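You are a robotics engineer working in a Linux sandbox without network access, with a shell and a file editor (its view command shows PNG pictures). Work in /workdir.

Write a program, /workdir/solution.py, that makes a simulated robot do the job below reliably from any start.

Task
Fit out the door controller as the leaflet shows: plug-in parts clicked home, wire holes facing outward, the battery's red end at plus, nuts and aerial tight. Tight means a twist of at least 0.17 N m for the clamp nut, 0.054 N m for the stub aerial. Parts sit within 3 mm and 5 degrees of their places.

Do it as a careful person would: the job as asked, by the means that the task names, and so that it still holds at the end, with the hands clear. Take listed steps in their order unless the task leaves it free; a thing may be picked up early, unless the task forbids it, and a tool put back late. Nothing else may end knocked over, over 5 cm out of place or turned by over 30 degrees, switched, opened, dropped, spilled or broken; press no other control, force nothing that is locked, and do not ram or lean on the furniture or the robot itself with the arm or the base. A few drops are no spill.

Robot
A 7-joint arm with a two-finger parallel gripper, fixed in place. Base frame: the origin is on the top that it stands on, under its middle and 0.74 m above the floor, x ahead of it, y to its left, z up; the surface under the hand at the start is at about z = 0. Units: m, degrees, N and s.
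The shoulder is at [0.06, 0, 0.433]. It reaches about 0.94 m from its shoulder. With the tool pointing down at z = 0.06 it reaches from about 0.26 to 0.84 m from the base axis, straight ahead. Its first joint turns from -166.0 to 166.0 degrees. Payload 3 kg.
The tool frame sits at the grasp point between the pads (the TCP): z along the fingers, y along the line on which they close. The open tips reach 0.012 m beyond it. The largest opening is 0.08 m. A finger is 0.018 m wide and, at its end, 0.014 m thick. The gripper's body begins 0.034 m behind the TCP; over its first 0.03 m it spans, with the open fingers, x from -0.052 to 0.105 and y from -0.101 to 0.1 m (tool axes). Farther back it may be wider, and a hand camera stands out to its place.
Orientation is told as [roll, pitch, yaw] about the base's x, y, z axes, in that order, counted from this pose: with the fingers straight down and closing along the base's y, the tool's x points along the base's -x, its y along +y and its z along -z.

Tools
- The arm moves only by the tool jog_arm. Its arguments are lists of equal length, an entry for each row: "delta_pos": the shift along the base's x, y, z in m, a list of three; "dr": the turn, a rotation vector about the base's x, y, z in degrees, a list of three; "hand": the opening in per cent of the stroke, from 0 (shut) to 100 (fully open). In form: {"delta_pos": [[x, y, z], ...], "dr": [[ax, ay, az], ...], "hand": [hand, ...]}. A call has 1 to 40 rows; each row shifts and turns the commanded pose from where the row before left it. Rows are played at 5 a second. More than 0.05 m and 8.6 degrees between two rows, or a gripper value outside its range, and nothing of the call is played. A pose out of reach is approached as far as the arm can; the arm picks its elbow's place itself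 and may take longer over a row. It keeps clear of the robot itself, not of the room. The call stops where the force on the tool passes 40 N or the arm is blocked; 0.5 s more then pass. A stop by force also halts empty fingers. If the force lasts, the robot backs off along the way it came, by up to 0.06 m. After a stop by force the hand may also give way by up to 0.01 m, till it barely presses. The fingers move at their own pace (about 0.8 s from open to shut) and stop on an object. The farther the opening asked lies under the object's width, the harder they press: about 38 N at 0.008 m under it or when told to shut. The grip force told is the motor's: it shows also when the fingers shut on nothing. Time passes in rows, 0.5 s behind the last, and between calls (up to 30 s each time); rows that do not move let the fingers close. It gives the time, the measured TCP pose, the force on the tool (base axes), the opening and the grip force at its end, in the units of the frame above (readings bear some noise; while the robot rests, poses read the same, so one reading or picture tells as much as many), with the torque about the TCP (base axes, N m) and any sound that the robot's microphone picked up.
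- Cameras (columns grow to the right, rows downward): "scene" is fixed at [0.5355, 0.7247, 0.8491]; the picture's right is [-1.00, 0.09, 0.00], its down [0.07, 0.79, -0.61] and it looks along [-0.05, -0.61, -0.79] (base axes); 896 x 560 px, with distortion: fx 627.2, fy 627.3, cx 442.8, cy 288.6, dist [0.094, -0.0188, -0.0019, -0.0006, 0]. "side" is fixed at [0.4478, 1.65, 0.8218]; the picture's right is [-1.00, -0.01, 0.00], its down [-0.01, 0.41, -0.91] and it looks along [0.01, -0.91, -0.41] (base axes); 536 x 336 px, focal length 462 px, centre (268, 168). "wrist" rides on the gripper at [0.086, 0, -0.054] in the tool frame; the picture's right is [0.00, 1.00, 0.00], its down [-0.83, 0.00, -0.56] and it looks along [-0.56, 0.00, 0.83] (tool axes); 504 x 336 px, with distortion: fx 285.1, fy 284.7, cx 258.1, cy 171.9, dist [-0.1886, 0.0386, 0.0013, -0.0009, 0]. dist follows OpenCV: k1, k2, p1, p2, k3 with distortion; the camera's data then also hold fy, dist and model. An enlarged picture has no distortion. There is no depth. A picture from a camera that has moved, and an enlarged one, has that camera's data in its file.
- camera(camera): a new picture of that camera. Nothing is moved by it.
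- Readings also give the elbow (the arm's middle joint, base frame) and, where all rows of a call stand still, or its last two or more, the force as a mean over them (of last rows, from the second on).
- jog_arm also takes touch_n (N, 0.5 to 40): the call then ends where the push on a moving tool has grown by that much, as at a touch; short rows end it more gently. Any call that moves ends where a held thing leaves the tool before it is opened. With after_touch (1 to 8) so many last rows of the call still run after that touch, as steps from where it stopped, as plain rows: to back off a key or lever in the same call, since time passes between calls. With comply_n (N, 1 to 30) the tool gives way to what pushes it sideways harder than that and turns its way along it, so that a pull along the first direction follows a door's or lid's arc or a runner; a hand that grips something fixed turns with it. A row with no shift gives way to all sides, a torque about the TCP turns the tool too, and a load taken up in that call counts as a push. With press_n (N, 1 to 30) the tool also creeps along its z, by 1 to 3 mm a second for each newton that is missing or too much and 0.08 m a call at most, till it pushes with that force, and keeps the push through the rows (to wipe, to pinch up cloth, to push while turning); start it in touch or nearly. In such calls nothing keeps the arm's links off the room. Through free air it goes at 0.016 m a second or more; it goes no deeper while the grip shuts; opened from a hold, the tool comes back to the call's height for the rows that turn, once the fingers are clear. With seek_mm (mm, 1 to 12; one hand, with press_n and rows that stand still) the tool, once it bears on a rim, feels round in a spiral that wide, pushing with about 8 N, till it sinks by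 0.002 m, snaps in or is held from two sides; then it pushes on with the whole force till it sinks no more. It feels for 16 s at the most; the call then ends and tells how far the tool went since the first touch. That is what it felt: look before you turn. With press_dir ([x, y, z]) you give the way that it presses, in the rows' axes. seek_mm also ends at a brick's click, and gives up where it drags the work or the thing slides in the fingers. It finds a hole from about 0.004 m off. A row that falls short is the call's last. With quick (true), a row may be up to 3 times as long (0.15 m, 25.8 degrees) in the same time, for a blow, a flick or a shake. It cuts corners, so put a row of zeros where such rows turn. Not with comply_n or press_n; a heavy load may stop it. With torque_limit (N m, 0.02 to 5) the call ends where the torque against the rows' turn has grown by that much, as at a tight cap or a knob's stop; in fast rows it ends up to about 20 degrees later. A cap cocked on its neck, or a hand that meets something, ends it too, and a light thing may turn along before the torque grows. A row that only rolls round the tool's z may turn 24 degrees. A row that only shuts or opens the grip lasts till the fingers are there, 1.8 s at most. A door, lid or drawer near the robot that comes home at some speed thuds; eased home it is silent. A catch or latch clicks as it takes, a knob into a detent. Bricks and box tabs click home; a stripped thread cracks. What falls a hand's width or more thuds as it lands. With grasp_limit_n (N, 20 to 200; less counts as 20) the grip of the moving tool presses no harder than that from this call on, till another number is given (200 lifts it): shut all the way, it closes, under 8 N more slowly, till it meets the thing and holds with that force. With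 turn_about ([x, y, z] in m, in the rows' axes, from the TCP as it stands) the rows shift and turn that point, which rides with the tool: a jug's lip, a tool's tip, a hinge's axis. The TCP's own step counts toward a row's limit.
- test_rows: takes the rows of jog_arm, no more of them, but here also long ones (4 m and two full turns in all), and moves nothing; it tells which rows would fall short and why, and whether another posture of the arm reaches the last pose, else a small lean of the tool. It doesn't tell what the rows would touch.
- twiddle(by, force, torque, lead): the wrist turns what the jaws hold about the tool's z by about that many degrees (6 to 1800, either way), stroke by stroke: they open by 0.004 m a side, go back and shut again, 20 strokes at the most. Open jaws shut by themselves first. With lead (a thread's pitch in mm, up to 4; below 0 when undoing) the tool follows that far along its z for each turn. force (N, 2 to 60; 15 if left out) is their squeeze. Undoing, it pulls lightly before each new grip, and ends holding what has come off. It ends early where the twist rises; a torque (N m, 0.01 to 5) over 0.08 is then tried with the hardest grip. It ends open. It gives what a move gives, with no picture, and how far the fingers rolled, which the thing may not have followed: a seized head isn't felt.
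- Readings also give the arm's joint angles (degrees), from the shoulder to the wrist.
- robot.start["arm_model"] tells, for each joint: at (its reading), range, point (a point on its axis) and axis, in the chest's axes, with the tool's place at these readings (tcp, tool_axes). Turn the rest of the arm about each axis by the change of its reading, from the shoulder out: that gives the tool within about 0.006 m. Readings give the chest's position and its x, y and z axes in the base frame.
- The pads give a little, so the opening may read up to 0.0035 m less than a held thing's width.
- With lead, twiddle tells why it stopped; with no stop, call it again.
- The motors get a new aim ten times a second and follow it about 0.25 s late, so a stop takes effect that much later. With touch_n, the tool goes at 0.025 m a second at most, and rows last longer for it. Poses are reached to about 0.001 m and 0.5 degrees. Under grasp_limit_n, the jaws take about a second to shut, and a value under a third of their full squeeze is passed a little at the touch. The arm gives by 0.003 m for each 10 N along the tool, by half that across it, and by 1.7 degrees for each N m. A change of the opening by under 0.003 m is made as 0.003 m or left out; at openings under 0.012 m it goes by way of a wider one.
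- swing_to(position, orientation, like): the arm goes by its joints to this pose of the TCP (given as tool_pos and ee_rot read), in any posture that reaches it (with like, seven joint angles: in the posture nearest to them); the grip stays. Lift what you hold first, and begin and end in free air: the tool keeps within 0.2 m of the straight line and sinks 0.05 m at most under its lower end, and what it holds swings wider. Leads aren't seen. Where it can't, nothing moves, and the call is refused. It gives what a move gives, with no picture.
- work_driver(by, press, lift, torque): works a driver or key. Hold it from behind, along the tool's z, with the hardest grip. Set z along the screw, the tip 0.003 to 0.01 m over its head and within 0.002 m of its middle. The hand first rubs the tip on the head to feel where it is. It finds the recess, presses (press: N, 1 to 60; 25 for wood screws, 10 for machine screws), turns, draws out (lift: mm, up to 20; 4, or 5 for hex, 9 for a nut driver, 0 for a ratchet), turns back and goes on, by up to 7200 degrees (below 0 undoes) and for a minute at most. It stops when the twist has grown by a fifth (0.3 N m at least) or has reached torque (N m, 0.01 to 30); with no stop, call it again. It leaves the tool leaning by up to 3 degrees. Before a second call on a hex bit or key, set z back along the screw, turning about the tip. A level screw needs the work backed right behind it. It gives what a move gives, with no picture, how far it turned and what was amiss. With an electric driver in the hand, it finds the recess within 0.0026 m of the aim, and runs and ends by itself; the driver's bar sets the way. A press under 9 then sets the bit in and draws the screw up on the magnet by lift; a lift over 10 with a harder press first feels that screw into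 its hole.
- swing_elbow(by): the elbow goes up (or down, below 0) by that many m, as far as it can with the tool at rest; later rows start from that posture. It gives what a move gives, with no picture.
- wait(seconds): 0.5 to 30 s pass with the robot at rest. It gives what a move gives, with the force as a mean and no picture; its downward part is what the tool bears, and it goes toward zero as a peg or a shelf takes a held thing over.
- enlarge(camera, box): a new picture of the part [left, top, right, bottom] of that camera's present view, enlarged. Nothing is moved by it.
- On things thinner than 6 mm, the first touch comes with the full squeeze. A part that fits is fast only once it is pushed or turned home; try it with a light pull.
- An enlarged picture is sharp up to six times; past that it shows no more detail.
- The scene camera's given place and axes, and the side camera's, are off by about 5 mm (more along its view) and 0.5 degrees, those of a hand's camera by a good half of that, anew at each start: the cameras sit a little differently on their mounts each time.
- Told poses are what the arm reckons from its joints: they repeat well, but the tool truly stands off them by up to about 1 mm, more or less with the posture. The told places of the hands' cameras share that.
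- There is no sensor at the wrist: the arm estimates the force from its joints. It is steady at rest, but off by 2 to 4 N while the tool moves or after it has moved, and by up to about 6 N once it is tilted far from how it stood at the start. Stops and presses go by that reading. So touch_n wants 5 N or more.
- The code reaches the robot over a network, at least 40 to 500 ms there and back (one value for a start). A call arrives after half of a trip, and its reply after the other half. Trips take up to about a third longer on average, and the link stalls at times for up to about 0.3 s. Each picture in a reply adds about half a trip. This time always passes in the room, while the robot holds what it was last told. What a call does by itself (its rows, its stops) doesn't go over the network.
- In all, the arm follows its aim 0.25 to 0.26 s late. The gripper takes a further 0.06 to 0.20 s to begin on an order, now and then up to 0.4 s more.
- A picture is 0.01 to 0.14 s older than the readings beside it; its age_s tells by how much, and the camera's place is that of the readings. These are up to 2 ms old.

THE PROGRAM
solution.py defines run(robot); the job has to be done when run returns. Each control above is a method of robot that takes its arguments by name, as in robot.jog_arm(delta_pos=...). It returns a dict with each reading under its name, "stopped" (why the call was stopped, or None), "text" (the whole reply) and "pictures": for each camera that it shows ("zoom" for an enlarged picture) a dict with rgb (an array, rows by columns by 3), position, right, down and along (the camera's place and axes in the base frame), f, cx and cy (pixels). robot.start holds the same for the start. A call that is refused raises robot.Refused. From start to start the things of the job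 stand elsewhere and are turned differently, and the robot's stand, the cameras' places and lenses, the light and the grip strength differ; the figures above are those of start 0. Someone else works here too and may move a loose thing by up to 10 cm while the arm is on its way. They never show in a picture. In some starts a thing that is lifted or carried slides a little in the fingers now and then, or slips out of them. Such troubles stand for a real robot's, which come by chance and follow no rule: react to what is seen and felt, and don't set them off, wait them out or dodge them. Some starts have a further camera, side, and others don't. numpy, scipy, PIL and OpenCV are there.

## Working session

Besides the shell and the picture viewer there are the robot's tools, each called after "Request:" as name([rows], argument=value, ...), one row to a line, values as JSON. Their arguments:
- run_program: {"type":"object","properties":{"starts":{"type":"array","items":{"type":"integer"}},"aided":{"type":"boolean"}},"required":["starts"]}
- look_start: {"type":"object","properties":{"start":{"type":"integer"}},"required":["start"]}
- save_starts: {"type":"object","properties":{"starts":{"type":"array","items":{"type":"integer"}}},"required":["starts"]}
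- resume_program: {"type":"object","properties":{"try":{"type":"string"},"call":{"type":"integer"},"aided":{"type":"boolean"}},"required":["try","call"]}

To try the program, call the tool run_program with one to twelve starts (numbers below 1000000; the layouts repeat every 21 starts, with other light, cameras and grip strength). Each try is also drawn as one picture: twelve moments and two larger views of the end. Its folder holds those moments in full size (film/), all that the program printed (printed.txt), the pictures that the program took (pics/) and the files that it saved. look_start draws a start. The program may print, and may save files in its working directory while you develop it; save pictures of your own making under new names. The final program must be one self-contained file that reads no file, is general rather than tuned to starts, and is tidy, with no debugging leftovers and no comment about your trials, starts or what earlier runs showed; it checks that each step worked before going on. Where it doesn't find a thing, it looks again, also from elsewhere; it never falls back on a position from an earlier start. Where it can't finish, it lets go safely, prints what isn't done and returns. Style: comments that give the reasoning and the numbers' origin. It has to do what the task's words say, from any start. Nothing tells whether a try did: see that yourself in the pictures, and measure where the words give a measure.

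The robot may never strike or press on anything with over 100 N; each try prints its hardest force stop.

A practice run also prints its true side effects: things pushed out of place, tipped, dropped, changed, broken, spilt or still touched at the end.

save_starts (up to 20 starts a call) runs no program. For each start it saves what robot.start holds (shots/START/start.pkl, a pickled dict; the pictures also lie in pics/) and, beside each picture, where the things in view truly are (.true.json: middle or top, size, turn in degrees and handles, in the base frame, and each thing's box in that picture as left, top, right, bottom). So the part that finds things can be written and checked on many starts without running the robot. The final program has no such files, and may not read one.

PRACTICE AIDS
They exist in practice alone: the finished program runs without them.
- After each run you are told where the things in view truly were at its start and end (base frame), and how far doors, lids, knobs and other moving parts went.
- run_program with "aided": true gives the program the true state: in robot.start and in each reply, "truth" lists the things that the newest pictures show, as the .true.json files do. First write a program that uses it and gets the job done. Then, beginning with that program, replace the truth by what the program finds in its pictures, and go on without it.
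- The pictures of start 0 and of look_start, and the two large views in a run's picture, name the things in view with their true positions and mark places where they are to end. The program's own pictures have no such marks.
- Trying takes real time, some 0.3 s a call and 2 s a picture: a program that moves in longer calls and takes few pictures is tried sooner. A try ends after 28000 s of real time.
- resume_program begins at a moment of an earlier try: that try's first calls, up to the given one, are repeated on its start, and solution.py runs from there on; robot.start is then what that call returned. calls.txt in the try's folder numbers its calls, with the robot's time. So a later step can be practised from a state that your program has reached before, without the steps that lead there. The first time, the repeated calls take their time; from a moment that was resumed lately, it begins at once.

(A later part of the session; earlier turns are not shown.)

```bash
cd /workdir && cat src/m_job.py
```

```text
# ---------------------------------------------------------------- handling the parts

def judge(kind, T, view, white, things):
    """A function that tells for poses near T the share of a part's edges that a view shows. Paint is no help in the hand's shade."""
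    sheet = Sheet(view, white, things, kind.shape, apply(T, kind.shape.middle))
    sheet.blur(0.4)
    return lambda U: sheet.shares(sheet.probes(U, things), U)[0]


class Hold:
    """A part between the pads, and its pose T in the tool's frame.

    One picture tells little about the distance from the camera, so T comes from where the part lay when it was
    taken. Later pictures are only compared with the first one, to see whether it has slid since.
    """

    def __init__(self, bench, part, squarely):
        arm = self.arm = bench.arm
        self.bench, self.part, self.kind, self.width, self.seen = bench, part, part.kind, arm.opening, None
        # Whether the part may be fast in its seat, and so must not be lifted.
        self.fast = part.screwed > OFF
        shape, lay = self.kind.shape, inv(arm.T) @ part.T
        # Shutting has turned the part's faces to the pads and centred it between them.
        across = pose(R=upright(Y))
        self.T = inv(across) @ righted(self.kind, across @ lay)
        self.T[1, 3] -= apply(self.T, shape.middle)[1]
        arm.load = np.vstack([apply(T, np.vstack([shape.corners[::3], shape.skin[0][::5]])) for T in (lay, self.T)])
        if squarely:
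            view = self.photo()
            self.T = self.fit(view, self.T, (0.3, 0.3, 0.3, 0.7, 0.7, 0.7), (1, 0.8, 0.6, 0.4, 0.3, 0.3))
            self.seen = self.fit(view, self.T, (1, 0.3, 1, 1, 2, 1), (0.6, 0.4, 0.3, 0.25, 0.2, 0.2))

    @property
    def grasp(self):
        return inv(self.T)

    @property
    def things(self):
        return self.bench.fixed() + self.bench.others([self.part])

    def photo(self):
        return self.arm.photo(apply(self.arm.T @ self.T, self.kind.shape.middle), self.kind.shape.radius + 0.008)

    def fit(self, view, T, doubt=(2, 0.3, 2, 1, 6, 1), sigmas=(1.5, 1.2, 1, 0.8, 0.6, 0.4, 0.3, 0.25, 0.2, 0.2)):
        """doubt is in mm and degrees, in the tool's axes: the pads fix the part across the jaws, along them it can slide and turn."""
        tool = self.arm.T
        axes = np.kron(np.eye(2), tool[:3, :3])
        prior = axes @ np.diag((np.array(doubt) * np.repeat([MM, np.pi / 180], 3)) ** -2.0) @ axes.T
        return inv(tool) @ refine(self.kind.shape, tool @ T, [view], sigmas, (tool @ T, prior), self.things)[0]

    def check(self):
        """Looks whether the part has slid between the pads, and follows it. Tells whether its pose is known."""
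        if self.seen is None:
            return False
        view, tool = self.photo(), self.arm.T
        share = judge(self.kind, tool @ self.seen, view, self.bench.white, self.things)
        edges = share(tool @ self.seen)
        # A part that sits still shows 0.6 of its edges or more. It slides the way of gravity, or turns between the pads.
        down = unit(-tool[2, :3] * [1, 0, 1])
        starts = itertools.product((0, 3, 6), (0, -12, 12)) if edges < 0.6 else [(0, 0)]
        tries = [self.fit(view, pose(down * slid * MM, turn(Y, angle)) @ self.seen) for slid, angle in starts]
        better = [share(tool @ T) for T in tries]
        # Other light alone moves the fit by up to 1 mm, from one edge of a bevel to the other, but gains little by it.
        if max(better) > edges + 0.12:
            seen, edges = tries[np.argmax(better)], max(better)
            self.T, self.seen = seen @ inv(self.seen) @ self.T, seen
        return edges >= 0.3


class Job:
    """The leaflet's steps, each made of looking, taking, turning the part over where needed, and fitting it."""

    # Places to try where a part misses its seat (mm): along the camera's view, which is the least sure, and across it.
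    PECKS = ((0, 0), (1.5, 0), (-1.5, 0), (0, 1.3), (0, -1.3), (3, 0), (-3, 0))
    # Within this height of its home, a plug-in part is past its socket's bevelled rim.
    MOUTH = 0.005
    # The least twist that the task counts as tight (N m), and the thread's pitch (mm).
    THREADS = {NUT: (0.17, 1.0), AERIAL: (0.054, 0.7)}

    def __init__(self, arm):
        self.arm, self.bench, self.hold = arm, Bench(arm), None
        # The opening that the jaws last shut from, and so can go back to.
        self.loose = STROKE

    def transit(self):
        return self.bench.transit([self.hold.part] if self.hold else [])

    def hover(self, T):
        """Goes to a place straight above the TCP pose T, in a posture from which the arm can sink to it."""
        arm, room = self.arm, self.transit()
        height = max(0.03, arm.headroom(room, T))
        if not any(arm.travel(room, shifted(T, Z * height), q) for q in self.bench.room().approach(T, height, arm.q)):
            raise Trouble('no way for the arm')

    def come_down(self, T, force=8):
        """Sideways till the hand is over T, then down to it. Gives the height that is left."""
        over = shifted(T, Z * (self.arm.aim[2, 3] - T[2, 3]))
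        if self.arm.slide(over, 0.04):
            raise Trouble(f'stopped: {self.arm.stopped}')
        return self.arm.sink(T, force)

    def look_again(self, part, views, wary):
        """Checks with one more picture that the part lies as it did, and refines its pose."""
        bench, kind = self.bench, part.kind
        things = bench.fixed() + bench.others([part])
        views.append(self.arm.photo(part.middle, kind.shape.radius + 0.01))
        prior = np.diag(np.r_[2 * MM, 2 * MM, 0.4 * MM, np.radians([0.8, 0.8, 3])] ** -2.0)
        T = refine(kind.shape, part.T, views, (1.5, 1.2, 1, 0.8, 0.6, 0.5, 0.4, 0.3, 0.3), (part.T, prior), things)[0]
        # A low camera may have a neighbour in its way.
        in_sight = len(kind.shape.visible(T, views[-1], things)) > 0.5 * len(kind.shape.visible(T, views[-1]))
        # A part in its place shows half of its edges or more, the dark and thin card a third.
        if in_sight and judge(kind, T, views[-1], bench.white, things)(T) < (0.4 if wary and kind is not CARD else 0.22):
            part.lose(part.middle)
            raise Trouble('the part is not where it was')
        nest = bench.nest(part) if kind is CARD else None
        if nest is not None:
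            # Seen edge on, the card shows its place along its length and its height to 2 mm; its nest shows them to 0.5 mm.
            nest = bench.as_seen(nest, BOARD, views, bench.others())
            T = shifted(T, nest[:3, :3] @ (-apply(inv(nest), T[:3, 3]) * [1, 0, 1]))
        part.T = T

    def centre(self, part, move):
        """Shuts the jaws on a nut crosswise, if there is room. Once taken it is then on the tool's axis, and turns without wobbling."""
        arm, hand, room = self.arm, self.arm.aim, self.bench.room([part])
        for sense in (1, -1):
            turns = np.outer(sense * np.arange(0, 91, 10), np.eye(7)[6])
            sweep = hand @ np.array([pose(R=R) for R in spin(2, turns[:, 6])])
            if (arm.joints.low[6] + 8 < arm.q[6] + 90 * sense < arm.joints.high[6] - 8 and room.arm_gap(arm.q + turns).min() > 0.008
                    and np.isfinite(crowding(room, sweep, move.width, move.opening)).all()):
                if not arm.slide(sweep[-1], touch_n=10):
                    arm.jaws(move.width - 0.003)
                    arm.jaws(move.opening)
                arm.slide(hand)
                part.T = shifted(part.T, (hand[:3, 3] - part.middle) * [1, 1, 0])
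                return

    def take(self, part, move, wary):
        """Shuts the jaws on the part. Unless wary, a poor likeness in the last pictures is enough."""
        arm, kind, views = self.arm, part.kind, []
        arm.jaws(move.opening)
        self.hover(move.hand)
        # From here on the part is described in the same way as the move does.
        part.T = planned = move.hand @ inv(move.grasp)
        self.look_again(part, views, wary)
        change = level(part.T @ inv(planned))[:3, :3]
        shift = (part.middle - apply(planned, kind.shape.middle)) * [1, 1, 0]
        left = self.come_down(pose(move.hand[:3, 3] + shift, change @ move.hand[:3, :3]), 7)
        if arm.stopped:
            arm.slide(shifted(arm.aim, Z * 0.5 * MM))
        if left > 0.003:
            part.lose(part.middle)
            raise Trouble('the fingers met something above the part')
        self.look_again(part, views, wary)
        if kind is NUT and move.seats and not part.screwed and part.T[2, 2] > 0.998:
            self.centre(part, move)
        self.loose = move.opening
        arm.jaws(0)
        # The pads' give makes the opening read up to 3.5 mm less than the part is wide.
        least, most = (move.width, move.width + 0.002) if move.goal is not None else (kind.shape.size.min(), move.opening - 0.002)
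        if not max(least - 0.004, 0.002) < arm.opening < most:
            part.lose(part.middle)
            raise Trouble('the jaws missed the part')
        self.hold = Hold(self.bench, part, move.goal is not None)
        part.lose(part.middle)

    def let_go(self, slack):
        """Opens the jaws a little, and rises clear."""
        arm, hold = self.arm, self.hold
        arm.load, self.hold = np.zeros((0, 3)), None
        hold.part.lose(apply(arm.T @ hold.T, hold.kind.shape.middle))
        if hold.part.fitted:
            hold.part.T = self.bench.board @ hold.part.seat
        arm.jaws(max(spread(hold.width + MM, slack), arm.asked))
        arm.rise(self.bench.room([hold.part], hold.part.last[2] + hold.kind.shape.size.max() / 2 - 0.015), 0.02)

    def parking(self):
        """A TCP pose that sets the part on open ground about as it is held, and the ground's height."""
        arm, room = self.arm, self.bench.room()
        lean = np.degrees(np.arcsin(arm.T[2, 0]))
        points = np.vstack([fingers(arm.opening, FINGER.corners) + MM * Z, arm.load])
        hands, grounds, costs = [], [], []
        for (rank, spot), share, yaw in itertools.product(enumerate(self.bench.open_spots(room, arm.T[:3, 3])), (1, 0.6, 0.3, 0), range(0, 360, 30)):
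            R = spin(2, yaw) @ spin(1, lean * share) @ DOWN
            hands.append(pose(spot - Z * (points @ R[2]).min(), R))
            grounds.append(spot[2])
            costs.append(0.1 * rank + abs(lean) * (1 - share) / 30)
        hands = np.array(hands)
        costs += crowding(room, hands, arm.opening, spread(arm.opening, TAKING)) + room.reach(hands, arm.q)[1]
        return hands[costs.argmin()], grounds[costs.argmin()]

    def put(self, move=None):
        """Lays the part on open ground, as the move has it or else just as it is held, and looks how it has settled."""
        arm, hold = self.arm, self.hold
        shape = hold.kind.shape
        arm.rise(self.transit(), 0.02)
        T, ground = (move.goal @ move.grasp, apply(move.goal, shape.corners)[:, 2].min()) if move else self.parking()
        self.hover(T)
        doubt = 0.008
        if move and hold.check():
            # If the part has turned between the pads, the hand makes up for as much of that as the table lets it.
            room, hand = self.bench.room(), T
            error = np.degrees(difference(move.goal, hand @ hold.T)[3:] @ hand[:3, 1])
            for R in [turn(hand[:3, 1], error * share) for share in (1, 0.6, 0.3, 0)] + [upright(-hand[:3, 2])]:
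                T = grounded(shape, pose(hand[:3, 3], R @ hand[:3, :3]) @ hold.T, ground) @ hold.grasp
                if np.isfinite(crowding(room, shifted(T, Z * MM)[None], hold.width, spread(hold.width, TAKING))[0]):
                    break
            doubt = 0.003
        left = self.come_down(shifted(T, Z * doubt), 6) + doubt
        if not arm.stopped:
            left = arm.sink(shifted(T, -Z * doubt), 5, 0.008) - doubt
        if left > doubt + 0.003:
            self.bench.avoid(apply(arm.T @ hold.T, shape.middle))
            raise Trouble('something is in the way of the part')
        arm.slide(shifted(arm.aim, Z * 0.4 * MM))
        self.let_go(TAKING)
        self.bench.study(hold.part, hold.part.last, 0.015)

    def draw(self, part, move):
        """Draws a part along under one finger's tip, and looks where it has got to."""
        arm = self.arm
        arm.jaws(move.opening)
        self.hover(move.hand)
        self.look_again(part, [], False)
        part.lose(part.middle)
        if abs(self.come_down(shifted(move.hand, -Z * 0.003), 6) - 0.003) > 0.0025:
            raise Trouble('the finger did not meet the part')
        # 2 mm deeper than the touch, the finger presses with about 7 N.
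        arm.slide(shifted(arm.aim, -Z * 0.002))
        start = arm.aim
        arm.slide(shifted(start, move.way), 0.02, touch_n=PULL)
        part.lose(part.last + (arm.aim - start)[:3, 3])
        arm.slide(shifted(arm.aim, Z * 0.01))
        self.bench.study(part, part.last, 0.02)

    def uncover(self, part):
        """Folds back the rim of a cloth where metal peeps out of it, and looks there. Tells whether the part is found."""
        arm, bench = self.arm, self.bench
        grid, plan = apply(bench.board, CELLS), peeping(bench.glances)
        for _ in range(3):
            plan *= (bench.heap > 0.008) & (bench.heap < 0.04) & ndimage.binary_erosion(bench.table, disc(0.04))
            # A fuse's blade makes about 0.2 on this plan, a cloth's hem up to 0.1.
            if plan.max() < 0.08:
                break
            spot = grid.reshape(-1, 3)[plan.argmax()]
            move = peel(spot, bench.room(), bench.bare.with_things(bench.others()), functools.partial(bench.on_plan, bench.heap))
            plan *= np.linalg.norm(grid - spot, axis=-1) > 0.03
            if move:
                hand, way = move
                self.loose = PINCH
                arm.jaws(PINCH)
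                self.hover(hand)
                self.come_down(hand, 6)
                arm.jaws(0)
                if arm.lift(0.08):
                    arm.slide(shifted(arm.aim, way), touch_n=PULL)
                arm.sink(shifted(arm.aim, Z * (hand[2, 3] + 0.015 - arm.aim[2, 3])), 6)
                arm.jaws(PINCH)
                arm.rise(self.transit(), 0.08)
                glances = bench.look_over(spot)
                if glances:
                    bench.note_cloth(spot, glances)
                if bench.study(part, spot * [1, 1, 0.5], 0.02) or bench.search(part, glances, 2):
                    return True
                plan = np.maximum(plan, peeping(glances))
        return False

    def line_up(self, seat):
        """Brings the part close over its seat, and measures both from there. Gives the seat as seen."""
        arm, bench, hold = self.arm, self.bench, self.hold
        arm.rise(self.transit(), 0.02)
        self.hover(seat @ hold.grasp)
        self.check_hold(seat)
        if self.come_down(shifted(seat @ hold.grasp, Z * (hold.part.entry + 0.008))) > 0.003:
            raise Trouble('something is in the way of the part')
        self.check_hold(seat)
        views = [arm.photo(seat[:3, 3], radius) for radius in (0.03, 0.07)]
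        return bench.as_seen(seat, CHASSIS, views, bench.others() + [(hold.kind.shape, arm.T @ hold.T)])

    def check_hold(self, seat):
        """Makes sure that the part, as it is held now, can still go into its seat."""
        hold, room = self.hold, self.bench.room()
        known = hold.check()
        T = shifted(seat @ hold.grasp, Z * 0.002)[None]
        free = np.isfinite(crowding(room, T, hold.width, spread(hold.width, LEAVING - MM)) + room.reach(T)[1])[0]
        on_axis = hold.T[2, 2] < -np.cos(np.radians(3)) and np.hypot(*hold.grasp[:2, 3]) < 1.5 * MM
        if not (known and free and (on_axis or hold.kind.fixing != 'screw')):
            raise Trouble('the part has slid too far between the pads')

    def push_home(self, T, firmly):
        """Pushes the part down till the hand is at T. Tells whether it is home, or a nut or the aerial on its thread."""
        arm, part = self.arm, self.hold.part
        if part.kind.fixing == 'screw':
            # On its thread's tip a part stands 4 mm lower than on the stud's top.
            return arm.push(T, 6) < part.entry - 0.0027
        if part.kind.fixing == 'lay':
            left = arm.push(T, 10)
            return left < 0.002 or left < part.entry - 0.002 and arm.push(T, 20) < 0.002
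        arm.clicked = False
        for force in (14, 24, 34, 45):
            clicked, left = arm.clicked, arm.push(T, force)
            # The click can come 2 mm before the end, and then one more push follows it.
            if clicked or arm.clicked and left < 0.8 * MM:
                break
            # Only a part that has found the socket's mouth gets the full force; on the rim that would turn it between the pads.
            if not arm.clicked and (left > part.entry + 0.002 or force > 20 and left > self.MOUTH and not firmly):
                break
        return arm.clicked

    def enter(self, seat, firmly):
        """Gets the part home or onto its thread, trying round about where it misses. Gives the seat as felt."""
        arm, hold = self.arm, self.hold
        for along, across in self.PECKS:
            side = unit((seat @ hold.grasp)[:3, 1] * [1, 1, 0])
            tried = shifted(seat, (along * np.cross(Z, side) + across * side) * MM)
            home = tried @ hold.grasp
            arm.slide(shifted(home, Z * max(arm.aim[2, 3] - home[2, 3], hold.part.entry + 0.002)), touch_n=10)
            if self.push_home(home, firmly and not along and not across):
                return tried
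            jammed = hold.kind.fixing == 'click' and arm.T[2, 3] - home[2, 3] < self.MOUTH
            out = max(home[2, 3] + hold.part.entry, arm.T[2, 3]) + 0.003
            # Anywhere else the card would fall flat, so it is left standing in its slot to be taken afresh.
            if jammed and hold.kind is CARD or not arm.lift(out - arm.aim[2, 3]):
                self.let_go(LEAVING)
                raise Trouble('the part is stuck')
            if jammed:
                raise Trouble('the part has given way between the pads')
            self.check_hold(seat)
        raise Trouble('the part does not go in')

    def due(self, part):
        """How far to screw a part on for now.

        A nut that bears on one end of the clamp tips it over the battery's edge, off the other stud's thread or hard
        against the other nut. So the two are done up by turns, neither more than one step ahead.
        """
        return min([TIGHT] + [other.screwed + 1 for other in self.bench.parts if other.kind is part.kind and other is not part])

    def screw(self, seat):
        """Turns the part down its thread as far as is due."""
        arm, hold, due = self.arm, self.hold, self.due(self.hold.part)
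        least, pitch = self.THREADS[hold.kind]
        home = seat[:3, 3] + Z * hold.grasp[2, 3]
        left, arm.load, arm.asked = arm.T[2, 3] - home[2], np.zeros((0, 3)), spread(hold.width, 0.012)
        hold.part.screwed = LOOSE
        # The hand wanders as it works, so it is set true after every two turns. Loose is about two turns short of the end.
        for _ in range(round(left / 0.002) - 1 if due == LOOSE else 6):
            # Once the fingers have rolled past the thread's end, they slip: then they grip harder, and less twist has to do.
            slipping = left < -1.5 * pitch * MM
            torque = least * (0.47 if due < TIGHT else 1.25 if slipping else 1.55)
            reply = arm.robot.twiddle(by=720, force=40 if slipping and due == TIGHT else 20, torque=torque, lead=pitch)
            arm.read(reply)
            if arm.opening < 0.002:
                hold.part.screwed = OFF
                raise Slipped('the part fell off its thread')
            # It wanders by up to 3.5 mm with the board at rest.
            if np.hypot(*(arm.T[:2, 3] - home[:2])) > 0.0045:
                raise Trouble('the hand has wandered off, perhaps with the board')
            left -= pitch * MM * reply.get('fingers rolled', 0) / 360
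            arm.slide(pose(home + Z * max(left, 0), upright(-arm.T[:3, 2]) @ arm.T[:3, :3]), touch_n=10)
            if due > LOOSE and 'rose to the torque' in reply['text'] or due == SNUG and slipping:
                hold.part.screwed = due
                break
            if reply.get('fingers rolled', 0) < 90:
                break

    def seat(self, seat, standing_in, firmly):
        """Fits the held part, which may stand in its seat already."""
        arm, hold = self.arm, self.hold
        part, screws = hold.part, hold.kind.fixing == 'screw'
        above = (arm.T @ hold.T - seat)[2, 3]
        # One that was right down before the push has had its click already.
        if standing_in and (screws or self.push_home(shifted(arm.aim, -Z * above), True) or above < MM):
            seat = shifted(seat, (arm.T @ hold.T - seat)[:3, 3] * [1, 1, 0])
        else:
            seat = self.enter(self.line_up(seat), firmly)
        hold.fast, part.fitted = True, part.kind.fixing == 'click'
        if screws:
            self.screw(seat)
        self.let_go(LEAVING)

    def choose(self, part, shunned, stops):
        """The next move for a part; where it cannot be got at, one that takes a neighbour out of the way."""
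        bench = self.bench
        room, room_with, seat = bench.room([part]), bench.room(), bench.board @ part.seat
        setting = part, room, room_with, seat, stages_for(part.kind, room, bench.board, bench.open_spots(room, seat[:3, 3])), shunned
        move = plan(*setting, stops) or stops < 3 and plan(*setting, 3)
        if not move or reluctance(move.hand[None], shunned)[0] > 1:
            on_table = functools.partial(bench.on_plan, bench.table)
            move = snatch(part, room, room_with, shunned) or drag(part, room, room_with, on_table, shunned) or move
        if move:
            return part, move
        loose = [other for other in bench.parts if other.T is not None and not (other.fitted or other.screwed or other is part)]
        for other in sorted(loose, key=lambda other: np.linalg.norm(other.middle - part.middle))[:3]:
            move = np.linalg.norm(other.middle - part.middle) < 0.13 and snatch(other, bench.room([other]), room_with, shunned)
            if move:
                return other, move
        part.lose(part.middle)
        raise Stuck('there is no way to take the part')

    def recover(self, trouble):
        """Gets the hand free and empty after trouble: what it holds is laid down, never let fall."""
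        arm = self.arm
        for attempt in range(4):
            try:
                if self.hold and isinstance(trouble, Slipped):
                    self.hold.part.lose(arm.T[:3, 3])
                    arm.load, self.hold = np.zeros((0, 3)), None
                    self.loose = 0
                if self.hold is None:
                    if arm.asked == 0:
                        arm.jaws(self.loose)
                    arm.rise(self.transit(), 0.02)
                elif self.hold.fast:
                    self.let_go(LEAVING)
                elif attempt < 2 and 'held back' not in str(trouble):
                    self.put()
                else:
                    arm.sink(shifted(arm.aim, -Z * arm.aim[2, 3]), 6)
                    arm.slide(shifted(arm.aim, Z * 0.5 * MM))
                    self.let_go(LEAVING)
                return
            except (Trouble, arm.robot.Refused) as more:
                trouble = more

    def fit(self, part):
        """Brings one part to its seat, whatever happens to it on the way."""
        bench, shunned, stops, troubles, shaken = self.bench, [], 3, [], False
        for _ in range(16):
            try:
                if shaken:
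                    shaken = False
                    bench.check_board()
                if part.fitted or part.T is None and not (bench.find_again(part) or self.uncover(part)):
                    return
                beside, above, angle = bench.off_seat(part)
                standing_in = beside < 0.0025 and above < part.entry - MM and angle < 7
                part.screwed = part.screwed if standing_in else OFF
                if standing_in and abs(above) < 0.002 and (part.screwed == TIGHT or part.kind.fixing == 'lay' and angle < 3):
                    part.T, part.fitted = bench.board @ part.seat, True
                    return
                if TIGHT > part.screwed >= self.due(part) and above < 0.004:
                    return
                taken, move = self.choose(part, shunned, stops)
                # The hand's pose counts as one to shun until the step at it has worked.
                shunned.append(move.hand)
                if isinstance(move, Drag):
                    self.draw(part, move)
                    shunned, stops = [], 3
                    continue
                self.take(taken, move, not troubles)
                if move.goal is None:
                    self.put()
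                    shunned, stops = [], 3
                    continue
                shunned[-1] = move.goal @ move.grasp
                if move.seats:
                    self.seat(move.goal, standing_in, bool(troubles))
                    shaken = part.screwed > OFF
                else:
                    self.put(move)
                    stops = max(stops - 1, 0)
                shunned.pop()
            except (Trouble, self.arm.robot.Refused) as trouble:
                print(f'{part.kind.name}: {trouble}')
                self.recover(trouble)
                stops, shaken = 3, True
                troubles.append(trouble)
                # A part that was misread may be read rightly at the next look, but hardly at the fourth.
                if sum(isinstance(earlier, Stuck) for earlier in troubles) == 3:
                    return

    def work(self):
        """Goes through the leaflet's steps; what would not go in its turn gets a second chance at the end."""
        parts = self.bench.parts
        self.bench.take_stock()
        # The clamp goes onto the battery, and the nuts onto the clamp.
        needs = {CLAMP: BATTERY, NUT: CLAMP}
        # Each nut has two turns before the aerial's: one to get it on, one to tighten it.
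        for part in 2 * (parts[:-1] + parts[-3:]):
            if not part.fitted and all(other.fitted for other in parts if other.kind is needs.get(part.kind)):
                self.fit(part)
        self.arm.rise(self.transit(), 0.2 - self.arm.T[2, 3])


def run(robot):
    job = None
    try:
        job = Job(Arm(robot))
        job.work()
    except Exception as trouble:
        # Whatever ends the job, the hand must not be left holding a part.
        print(f'Stopped: {trouble!r}')
        if job:
            job.recover(trouble)
    missing = [part.kind.name for part in job.bench.parts if not part.fitted] if job else [kind.name for kind, *_ in STEPS]
    print('Not done: ' + ', '.join(missing) if missing else 'All parts are fitted.')
```

```bash
cd /workdir && cat src/i_table.py src/j_bench.py
```

```text
# ---------------------------------------------------------------- the table from above

CELL = 3 * MM
# The cells of the plan in the board's frame, at about half the height of a part that lies on the table.
CELLS = np.stack([*np.meshgrid(np.arange(-220, 220) * CELL, np.arange(-160, 140) * CELL), np.full((300, 440), 0.012)], -1)


def disc(diameter):
    return cv2.getStructuringElement(cv2.MORPH_ELLIPSE, (int(diameter / CELL) | 1,) * 2)


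def sight(view, grid, room):
    """How well a view shows each cell: best from straight above, not at all behind the fingers or something tall."""
    coarse = room.in_sight(view.eye, grid[2::4, 2::4]).astype(np.uint8)
    free = cv2.resize(cv2.erode(coarse, None), grid.shape[1::-1], interpolation=cv2.INTER_NEAREST)
    return (unit(view.eye - grid)[..., 2] ** 4 * free * sample(view, uncovered(view), grid) * view.shows(grid, 4)).astype(np.float32)


def table_and_clutter(views, white, board, room):
    """The cells of the table top, and how far each cell lies inside the rim of loose cloth or another big coloured thing."""
    grid = apply(board, CELLS * [1, 1, 0])
    weight, mat, plain = np.full(grid.shape[:2], 1e-9), 0, 0
    for view in views:
        share = sight(view, grid, room)
        shade = shades(sample(view, cv2.GaussianBlur(view.rgb, (0, 0), 1.5), grid) / white)
        green = (misfit(shade, 'mat') < 2.5) & (shade[..., 2] > 0.06)
        weight, mat, plain = weight + share, mat + share * green, plain + share * (green | (np.hypot(shade[..., 1], shade[..., 2]) < 0.16))
    mat = cv2.morphologyEx((mat > 0.5 * weight).astype(np.uint8), cv2.MORPH_OPEN, disc(0.03))
    table = cv2.fillConvexPoly(np.zeros_like(mat), cv2.convexHull(cv2.findNonZero(mat)), 1)
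    # No part is wide enough to hold a disc of 45 mm; the circuit board is green but known.
    coloured = (plain < 0.15 * weight) & (weight > 1e-6) & (room.height(grid, 8) < 0.015)
    heap = cv2.morphologyEx(cv2.morphologyEx(coloured.astype(np.uint8), cv2.MORPH_CLOSE, disc(0.01)), cv2.MORPH_OPEN, disc(0.045))
    return cv2.erode(table, disc(0.02)) > 0, CELL * cv2.distanceTransform(heap, cv2.DIST_L2, 5)


def heaped(inside):
    """The height of cloth: domes as high as half their width, with sides no steeper than 2 to 1, and 0.16 m at most."""
    domes = [r ** 2 - (CELL * ndimage.distance_transform_edt(inside < r)) ** 2 for r in np.arange(0.01, min(inside.max(), 0.16), 0.005)]
    return np.minimum(2 * inside, np.sqrt(np.max([0 * inside] + domes, 0)))


def strange_edges(view, things):
    """An image that marks the edges which none of the known things explains."""
    scale = view.f / view.eye[2] * MM
    known = 1 - uncovered(view)
    for shape, T in things:
        if shape is BOARD:
            # The second piece is the label, whose print is no news.
            cv2.fillConvexPoly(known, outline(view, apply(T, shape.pieces[1].corners)), 1, shift=4)
            for piece in shape.pieces:
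                for a, b in view.project(apply(T, piece.edges)).clip(-9000, 9000).astype(int).tolist():
                    cv2.line(known, a, b, 1)
        else:
            cv2.fillConvexPoly(known, outline(view, apply(T, shape.corners)), 1, shift=4)
    u, v = view.edges[0].round().astype(int).T
    image = np.zeros(known.shape, np.float32)
    image[v, u] = view.edges[2] * scale * (cv2.dilate(known, np.ones((2 * int(2.5 * scale) + 1,) * 2, np.uint8))[v, u] == 0)
    return cv2.GaussianBlur(image, (0, 0), 1.5 * scale)


class Glance:
    """What a view shows on the cells of the plan, set against the things that never move."""

    def __init__(self, view, white, board, things, room):
        grid = apply(board, CELLS)
        grid[..., 2] = np.maximum(grid[..., 2], np.minimum(room.height(grid), 0.03))
        share = sight(view, grid, room)
        self.view, self.cells = view, np.nonzero(share)
        self.pixels = tuple(view.project(grid[self.cells]).round().astype(np.int16).T[::-1])
        shade, ground = backdrop(view, white, things, 2.5 * MM * view.f / view.eye[2])
        self.share, self.shade, self.ground = share[self.cells], shade[self.pixels], ground[self.pixels]
        # The folds of coloured cloth are edges too, but of no part.
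        self.edges = strange_edges(view, things)[self.pixels] * (np.abs(self.shade[:, 1]) < 0.16)


def trace(kind, glances, others, likely):
    """A plan of how much each cell looks like a part of this kind, leaving out the other parts that are known.

    likely weighs the cells by whether a part can lie there at all.
    """
    total, weight = np.zeros(CELLS.shape[:2]), np.full(CELLS.shape[:2], 0.02)
    for glance in glances:
        view = glance.view
        covered = np.zeros(view.rgb.shape[:2], np.uint8)
        for shape, T in others:
            cv2.fillConvexPoly(covered, outline(view, apply(T, shape.middle + (shape.corners - shape.middle) * (1 + 0.009 / shape.size))), 1, shift=4)
        # Grey, white and black parts hardly stand out from the board and its shadows, so their edges have to count too.
        found = np.maximum(likeness(glance.shade, glance.ground, kind.paint), 0) + 4 * kind.pale * glance.edges
        total[glance.cells] += glance.share * found * (1 - covered[glance.pixels])
        weight[glance.cells] += glance.share
    # A spot of the part's size counts, a wide patch such as a cloth does not.
    size, mean = 0.4 * kind.shape.radius / CELL, likely * total / weight
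    return cv2.GaussianBlur(mean, (0, 0), size) - cv2.GaussianBlur(mean, (0, 0), 2.5 * size)


def peeping(glances):
    """A plan of how much each cell looks like bare metal with no mat near it, as where a part peeps out of cloth."""
    metal, mat, weight = np.zeros(CELLS.shape[:2]), np.zeros(CELLS.shape[:2]), np.full(CELLS.shape[:2], 0.02)
    for glance in glances:
        (light, red, green), on_mat = glance.shade.T, misfit(glance.shade, 'mat') < 3
        metal[glance.cells] += glance.share * ((np.hypot(red, green) < 0.12) & (light > -0.7) & ~on_mat)
        mat[glance.cells] += glance.share * on_mat
        weight[glance.cells] += glance.share
    # Along a cloth's rim its colour and the mat's blend to grey.
    return cv2.GaussianBlur(metal / weight, (0, 0), 1) * (1 - cv2.dilate(mat / weight, disc(0.012)))


def find_leaflet(views, board):
    """The leaflet stands behind the board, facing it; its outline in the views tells just where."""
    flat = np.diag(np.array([0.03, 0.03, 1e-4, 1e-3, 1e-3, 0.07]) ** -2.0)
    fits = []
    for x in (-0.04, 0, 0.04):
        guess = board @ pose((x, 0.19, 0))
        T = refine(LEAFLET, guess, views, (12, 12, 9, 9, 6, 6, 4, 4, 3, 3, 2, 2), (guess, flat))[0]
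        fits.append((sum(agreement(LEAFLET, T, view, 2.0)[1] for view in views), x, T))
    return max(fits)[2]


# ---------------------------------------------------------------- knowing where everything is

# How far a nut or the aerial has been screwed on.
OFF, LOOSE, SNUG, TIGHT = range(4)


class Part:
    """One part of the job: its seat in the board's frame, and its pose T if that is known, else the place to look first."""

    def __init__(self, kind, seat, entry):
        self.kind, self.seat, self.entry = kind, pose(np.array(seat) * MM), entry * MM
        self.T, self.last, self.screwed, self.fitted = None, None, OFF, False

    def lose(self, point):
        self.T, self.last = None, point

    @property
    def middle(self):
        return apply(self.T, self.kind.shape.middle)


class Bench:
    """Finds the board, trues the camera on the chassis, and keeps track of the parts."""

    # Free moves keep 20 mm over this height, and so pass over any small part, wherever it may have been moved to.
    LID = 0.028

    def __init__(self, arm):
        self.arm, self.parts = arm, [Part(*step) for step in STEPS]
        self.board, wide = find_board(arm)
        self.leaflet, self.white = find_leaflet(wide, self.board), whiteness(wide, self.board)
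        self.bare = Room(arm.joints, self.board[:3, 3], self.fixed())
        self.table, self.heap = table_and_clutter(wide, self.white, self.board, self.bare)
        views = self.survey(self.bare.with_things((), 0.16))
        self.map_clutter(wide + views)
        self.true_up()
        for view in wide + views:
            view.T = view.told @ arm.correction
        self.leaflet, self.white = find_leaflet(wide + views, self.board), whiteness(views, self.board)
        self.bare = Room(arm.joints, self.board[:3, 3], self.fixed())
        self.map_clutter(wide + views)
        self.glances = self.glance(views)

    def fixed(self):
        return [(BOARD, self.board), (CHASSIS, self.board), (LEAFLET, self.leaflet), (PEDESTAL, pose())]

    def others(self, but=()):
        return [(part.kind.shape, part.T) for part in self.parts if part.T is not None and part not in but]

    def room(self, but=(), lid=0.0):
        return self.cluttered.with_things(self.others(but), lid)

    def transit(self, but=()):
        """The room for free moves; while a tall part is missing, it may stand anywhere."""
        tall = [BOARD_TOP * MM + part.kind.shape.size[2] for part in self.parts if part.T is None and part not in but]
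        return self.room(but, max([self.LID] + tall))

    def on_plan(self, plan, points):
        """The values of a plan at points of the table."""
        cell = ((apply(inv(self.board), points) - CELLS[0, 0])[..., :2] / CELL).round().astype(int)
        return plan[cell[..., 1].clip(0, plan.shape[0] - 1), cell[..., 0].clip(0, plan.shape[1] - 1)]

    def map_clutter(self, views):
        self.table, self.heap = table_and_clutter(views, self.white, self.board, self.bare)
        self.furnish()

    def furnish(self):
        heap = self.on_plan(heaped(self.heap) * ndimage.binary_dilation(self.table, disc(0.06)), self.bare.spots(2))
        self.cluttered = self.bare.with_things(())
        self.cluttered.heights[:] = np.maximum(self.bare.heights, np.kron(heap / Room.UNIT, np.ones((2, 2))))

    def glance(self, views):
        return [Glance(view, self.white, self.board, self.fixed(), self.bare) for view in views]

    def survey(self, room, shift=0.0):
        """Pictures of the table, taken until the part of it round the board has been seen about twice."""
        grid = apply(self.board, CELLS)
        wanted = (np.abs(CELLS[..., 0]) < 0.52) & (np.abs(CELLS[..., 1] + 0.02) < 0.27) & (self.heap == 0) & (self.bare.height(grid, 8) < 0.016)
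        need, views = 1.0 * wanted, []
        for _ in range(9):
            pull = cv2.GaussianBlur(need, (0, 0), 0.07 / CELL) * wanted
            if pull.max() < 0.06:
                break
            target = grid.reshape(-1, 3)[pull.argmax()] + shift * self.board[:3, 0]
            if self.arm.look_at(room, target, 0.4, steepest=20) or self.arm.look_at(room, target, 0.4):
                views += self.arm.quarters()
                need = np.maximum(need - np.minimum(np.max([sight(view, grid, self.bare) for view in views[-4:]], 0), 0.7), 0)
            need *= 1 - 0.6 * (np.linalg.norm(grid - target, axis=-1) < 0.1)
        return views

    def true_up(self):
        """Looks at the chassis from all round, which gives its pose and the camera's to some tenths of a mm."""
        arm, room, stations = self.arm, self.transit(), []
        middle = apply(self.board, [-0.02, 0, 0.02])

        def note():
            stations.append((arm.q, [arm.photo(apply(self.board, [x, 0, 0.02]), 0.06) for x in (-0.085, 0.01, 0.095)]))

        for _ in range(7):
            earlier = [Z] + [views[0].eye - middle for _, views in stations[-4:]]
            if (arm.look_at(room, middle, 0.24, earlier, 30, rolls=[views[0].T[:3, 0] for _, views in stations[-1:]])
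                    or arm.look_at(room, middle, 0.24, earlier[-1:], 18)):
                note()
        # While only the last joint turns, the arm's own error stays the same, and the camera circles the tool's true axis.
        found, cost = room.reach(pose(middle + Z * 0.11) @ np.array([pose(R=spin(2, yaw) @ DOWN) for yaw in range(0, 360, 15)]))
        circles = np.where(np.arange(7) < 6, found[np.isfinite(cost), None], np.array([[-165], [-45], [75]]))
        for q in circles[(cost[np.isfinite(cost)] + (room.arm_gap(circles) < 0.01).sum(1)).argmin()] if len(circles) else ():
            if arm.travel(room, arm.joints.chain(q)[0], q):
                note()
        if len(stations) < 3:
            raise Trouble('the chassis cannot be seen from enough sides')
        self.board, arm.correction = calibrate(self.board, stations, arm.correction, arm.joints)

    def check_board(self):
        """Looks whether the board, which lies loose, has been pushed, and if so follows it with all that is on it."""
        arm, old, room = self.arm, self.board, self.transit()
        # The studs, with their nuts 0.09 m high, may now stand anywhere.
        middle, room.lid = apply(old, [0, 0, 0.02]), max(room.lid, 0.09)
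        if not (arm.look_at(room, middle, 0.36, steepest=20) or arm.look_at(room, middle, 0.36)):
            return
        view, flat = arm.photo(middle, 0.15), np.diag([0.01, 0.01, MM, 0.001, 0.001, 0.05]) ** 2
        aboard = [part for part in self.parts if part.T is not None and self.bare.height(part.middle) > 0]

        def settled(guess):
            things = [(part.kind.shape, guess @ inv(old) @ part.T) for part in aboard]
            T = refine(CHASSIS, guess, [view], (2, 2, 1.4, 1.4, 1, 1, 0.7, 0.5), (guess, np.linalg.inv(flat)), things)[0]
            length, shown = agreement(CHASSIS, T, view, 0.5, things)
            return shown / max(length, MM), level(shifted(T, Z * (old - T)[2, 3]))

        guess = match_board([view], old, 1.5 * MM, (0.15, 0.09), 0.11, np.arange(-12, 12.1, 0.5))[0]
        (near, here), (far, there) = settled(old), settled(guess)
        share, new = (far, there) if far > near + 0.1 else (near, here)
        # The arm's own error alone makes up to 1.5 mm at the chassis' corners.
        if share > 0.2 and np.linalg.norm(apply(new, CHASSIS.corners) - apply(old, CHASSIS.corners), axis=1).max() > 0.0025:
            for part in aboard:
                part.T = new @ inv(old) @ part.T
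            self.table, self.heap = (self.on_plan(plan, apply(new, CELLS)) for plan in (self.table, self.heap))
            self.board = new
            self.bare = Room(arm.joints, new[:3, 3], self.fixed())
            self.furnish()

    def as_seen(self, T, shape, views, blockers):
        """A pose on the board or the chassis, moved to where views from the arm's present posture show that shape."""
        # What the arm reckons of its pose is off by up to 1 mm, differently in each posture.
        prior = self.board, belief(0.7, 0.15, 0.15)
        return refine(shape, self.board, views, (1.2, 1, 0.8, 0.6, 0.4, 0.3, 0.3, 0.25), prior, blockers)[0] @ inv(self.board) @ T

    def nest(self, part):
        """The pose of the nest that the part stands in, or None."""
        nests = [self.board @ pose(np.array([x, y, BOARD_TOP]) * MM) for kind, x, y, *_ in NESTS if kind is part.kind]
        return next((T for T in nests if apart(T, part.T)[0] < 0.004 and turned_apart(part.kind, T, part.T) < 12), None)

    def levels(self, point):
        """The heights on which a part near a point may rest."""
        near = self.bare.height(point + np.array(list(itertools.product(np.arange(-20, 21, 4), np.arange(-20, 21, 4), [0]))) * MM)
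        low, high = near.min(), min(near.max(), 0.028)
        return np.linspace(low, high, int(np.ceil(max(high - low, 0) / 0.005)) + 1)

    def study(self, part, point, reach, rivals=(), seat=None):
        """Looks at a place from two to four sides. Tells whether the part is there, and then notes how it lies.

        rivals are other kinds of part that might be taken for it. With a seat, it is looked for standing in that.
        """
        arm, kind, room, views = self.arm, part.kind, self.transit([part]), []
        things, part.T = self.fixed() + self.others([part]), None
        # The part itself may be standing on end.
        room.lid = max(room.lid, point[2] + kind.shape.size.max() / 2 - 0.02)

        def guesses(sort):
            if seat is None:
                return lying_near(sort, point, self.levels(point), reach)
            return [seat], np.outer(np.arange(0, part.entry, 1.5 * MM), Z)

        # Pale paint looks much like the board.
        least_paint = -0.15 if kind.pale or kind is CARD else 0.25
        for count in (2, 3, 4):
            while len(views) < count:
                earlier = [view.eye - point for view in views]
                if not (arm.look_at(room, point, 0.22, earlier, 40) or arm.look_at(room, point, 0.25, earlier, 12)):
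                    break
                views.append(arm.photo(point, 1.3 * kind.shape.radius + reach))
            if not views:
                return False
            T, score, lead, (edges, paint) = interpret(kind, views, self.white, things, *guesses(kind))
            # A part shows half or more of its edges. Glare or a mirrored colour can spoil its paint, which more edges make up for.
            margin = edges - 0.42 + min((paint - least_paint) / 3 - 0.02, 0)
            if margin > 0.08 and lead > 20 * len(views) or len(views) < count or margin < -0.12:
                break
            point = apply(T, kind.shape.middle)
        if margin > 0 and all(interpret(rival, views, self.white, things, *guesses(rival))[1] < score for rival in rivals):
            part.T = T
        return part.T is not None

    def off_seat(self, part):
        """How far a part is beside its seat and above it (m), and turned from it (degrees)."""
        seat = self.board @ part.seat
        offset = part.middle - apply(seat, part.kind.shape.middle)
        angle = np.degrees(np.arccos(min(part.T[2, 2], 1))) if part.kind.same is ALL_ROUND else turned_apart(part.kind, part.T, seat)
        return np.hypot(*offset[:2]), offset[2], angle

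    def likely(self):
        """Where a part can lie. Past the table's rim the floor shows, and rims of cloth look like many things."""
        possible = ndimage.binary_erosion(self.table, disc(0.04)) & (self.heap < 0.02) & (self.bare.height(apply(self.board, CELLS)) < 0.09)
        return possible * np.where(ndimage.binary_dilation(self.heap > 0, disc(0.03)), 0.5, 1)

    def search(self, part, glances, tries):
        """Studies the places in the glances that look most like the part."""
        grid = apply(self.board, CELLS)
        plan = trace(part.kind, glances, self.others([part]), self.likely())
        # A nest hides the outline of a pale part that stands in it, so there any sign counts double.
        for kind, x, y, *_ in NESTS:
            plan *= 1 + (kind is part.kind) * (np.hypot(CELLS[..., 0] - x * MM, CELLS[..., 1] - y * MM) < 0.01)
        alike = {RED_FUSE, PURPLE_FUSE} if part.kind in (RED_FUSE, PURPLE_FUSE) else {GREY_PLUG, RADIO, CLAMP} if part.kind.pale else set()
        rivals = alike & {other.kind for other in self.parts if not other.fitted} - {part.kind}
        for _ in range(tries):
            if plan.max() < 0.03:
                break
            point = grid.reshape(-1, 3)[plan.argmax()]
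            point = np.r_[point[:2], self.levels(point).mean() + part.kind.shape.size.min() / 2]
            if self.study(part, point, 0.015 if part.kind is not AERIAL else 0.027, rivals):
                return True
            plan *= np.linalg.norm((grid - point)[..., :2], axis=-1) > 0.012 + 0.4 * part.kind.shape.radius
        return False

    def take_stock(self):
        """Finds the parts, the gaudy and the big ones first: each one found makes the others easier to tell."""
        order = [BLUE_PLUG, GREEN_PLUG, PURPLE_FUSE, RELAY, ORANGE_PLUG, BATTERY, RED_FUSE, NUT, CARD, CLAMP, RADIO, AERIAL, GREY_PLUG]
        for tries in (2, 5):
            for part in sorted(self.parts, key=lambda part: order.index(part.kind)):
                if part.T is None:
                    self.search(part, self.glances, tries)

    def look_over(self, point):
        """Glances at the table round a point, from above."""
        self.arm.jaws(STROKE)
        there = self.arm.look_at(self.transit(), point, 0.36, steepest=20) or self.arm.look_at(self.transit(), point, 0.36)
        return self.glance(self.arm.quarters()) if there else []

    def note_cloth(self, point, glances):
        """Maps the cloth round a point anew, after it has been moved."""
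        seen = table_and_clutter([glance.view for glance in glances], self.white, self.board, self.bare)[1]
        cloth = np.where(np.linalg.norm(apply(self.board, CELLS) - point, axis=-1) < 0.09, seen, self.heap) > 0
        self.heap = CELL * cv2.distanceTransform(cloth.astype(np.uint8), cv2.DIST_L2, 5)
        self.furnish()

    def find_again(self, part):
        """Finds a part: in its seat if it was last near that, then round its last place, then anywhere on the table."""
        seat = self.board @ part.seat
        middle = apply(seat, part.kind.shape.middle)
        if part.last is not None:
            if np.linalg.norm((part.last - middle)[:2]) < 0.04 and self.study(part, middle, 0.008, seat=seat):
                return True
            if self.search(part, self.look_over(np.r_[part.last[:2], 0.02]), 3):
                return True
        return any(self.search(part, self.glance(self.survey(self.transit(), shift)), 6) for shift in (0.0, 0.06))

    def avoid(self, point):
        """Keeps away from a place where the hand met something that is not known."""
        self.cluttered.stamp(box(0, 0, 30, 30, 0, point[2] / MM, 'dark'), pose(point * [1, 1, 0]))

    def open_spots(self, room, near, count=3):
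        """Level, bare places with much room round them, in easy reach and not far from a point."""
        spots = room.spots(5)
        z = spots[..., 2].astype(np.float32)
        level = ndimage.maximum_filter(z, 13) - ndimage.minimum_filter(z, 13) < MM
        score = room.ease(spots) - 0.06 * np.linalg.norm(spots - near, axis=-1)
        score[~(level & (z < 0.009) & self.on_plan(ndimage.binary_erosion(self.table, disc(0.14)), spots))] = -9
        chosen = []
        for _ in range(count):
            chosen.append(spots.reshape(-1, 3)[score.argmax()])
            score[np.linalg.norm(spots - chosen[-1], axis=-1) < 0.09] = -9
        return chosen
```

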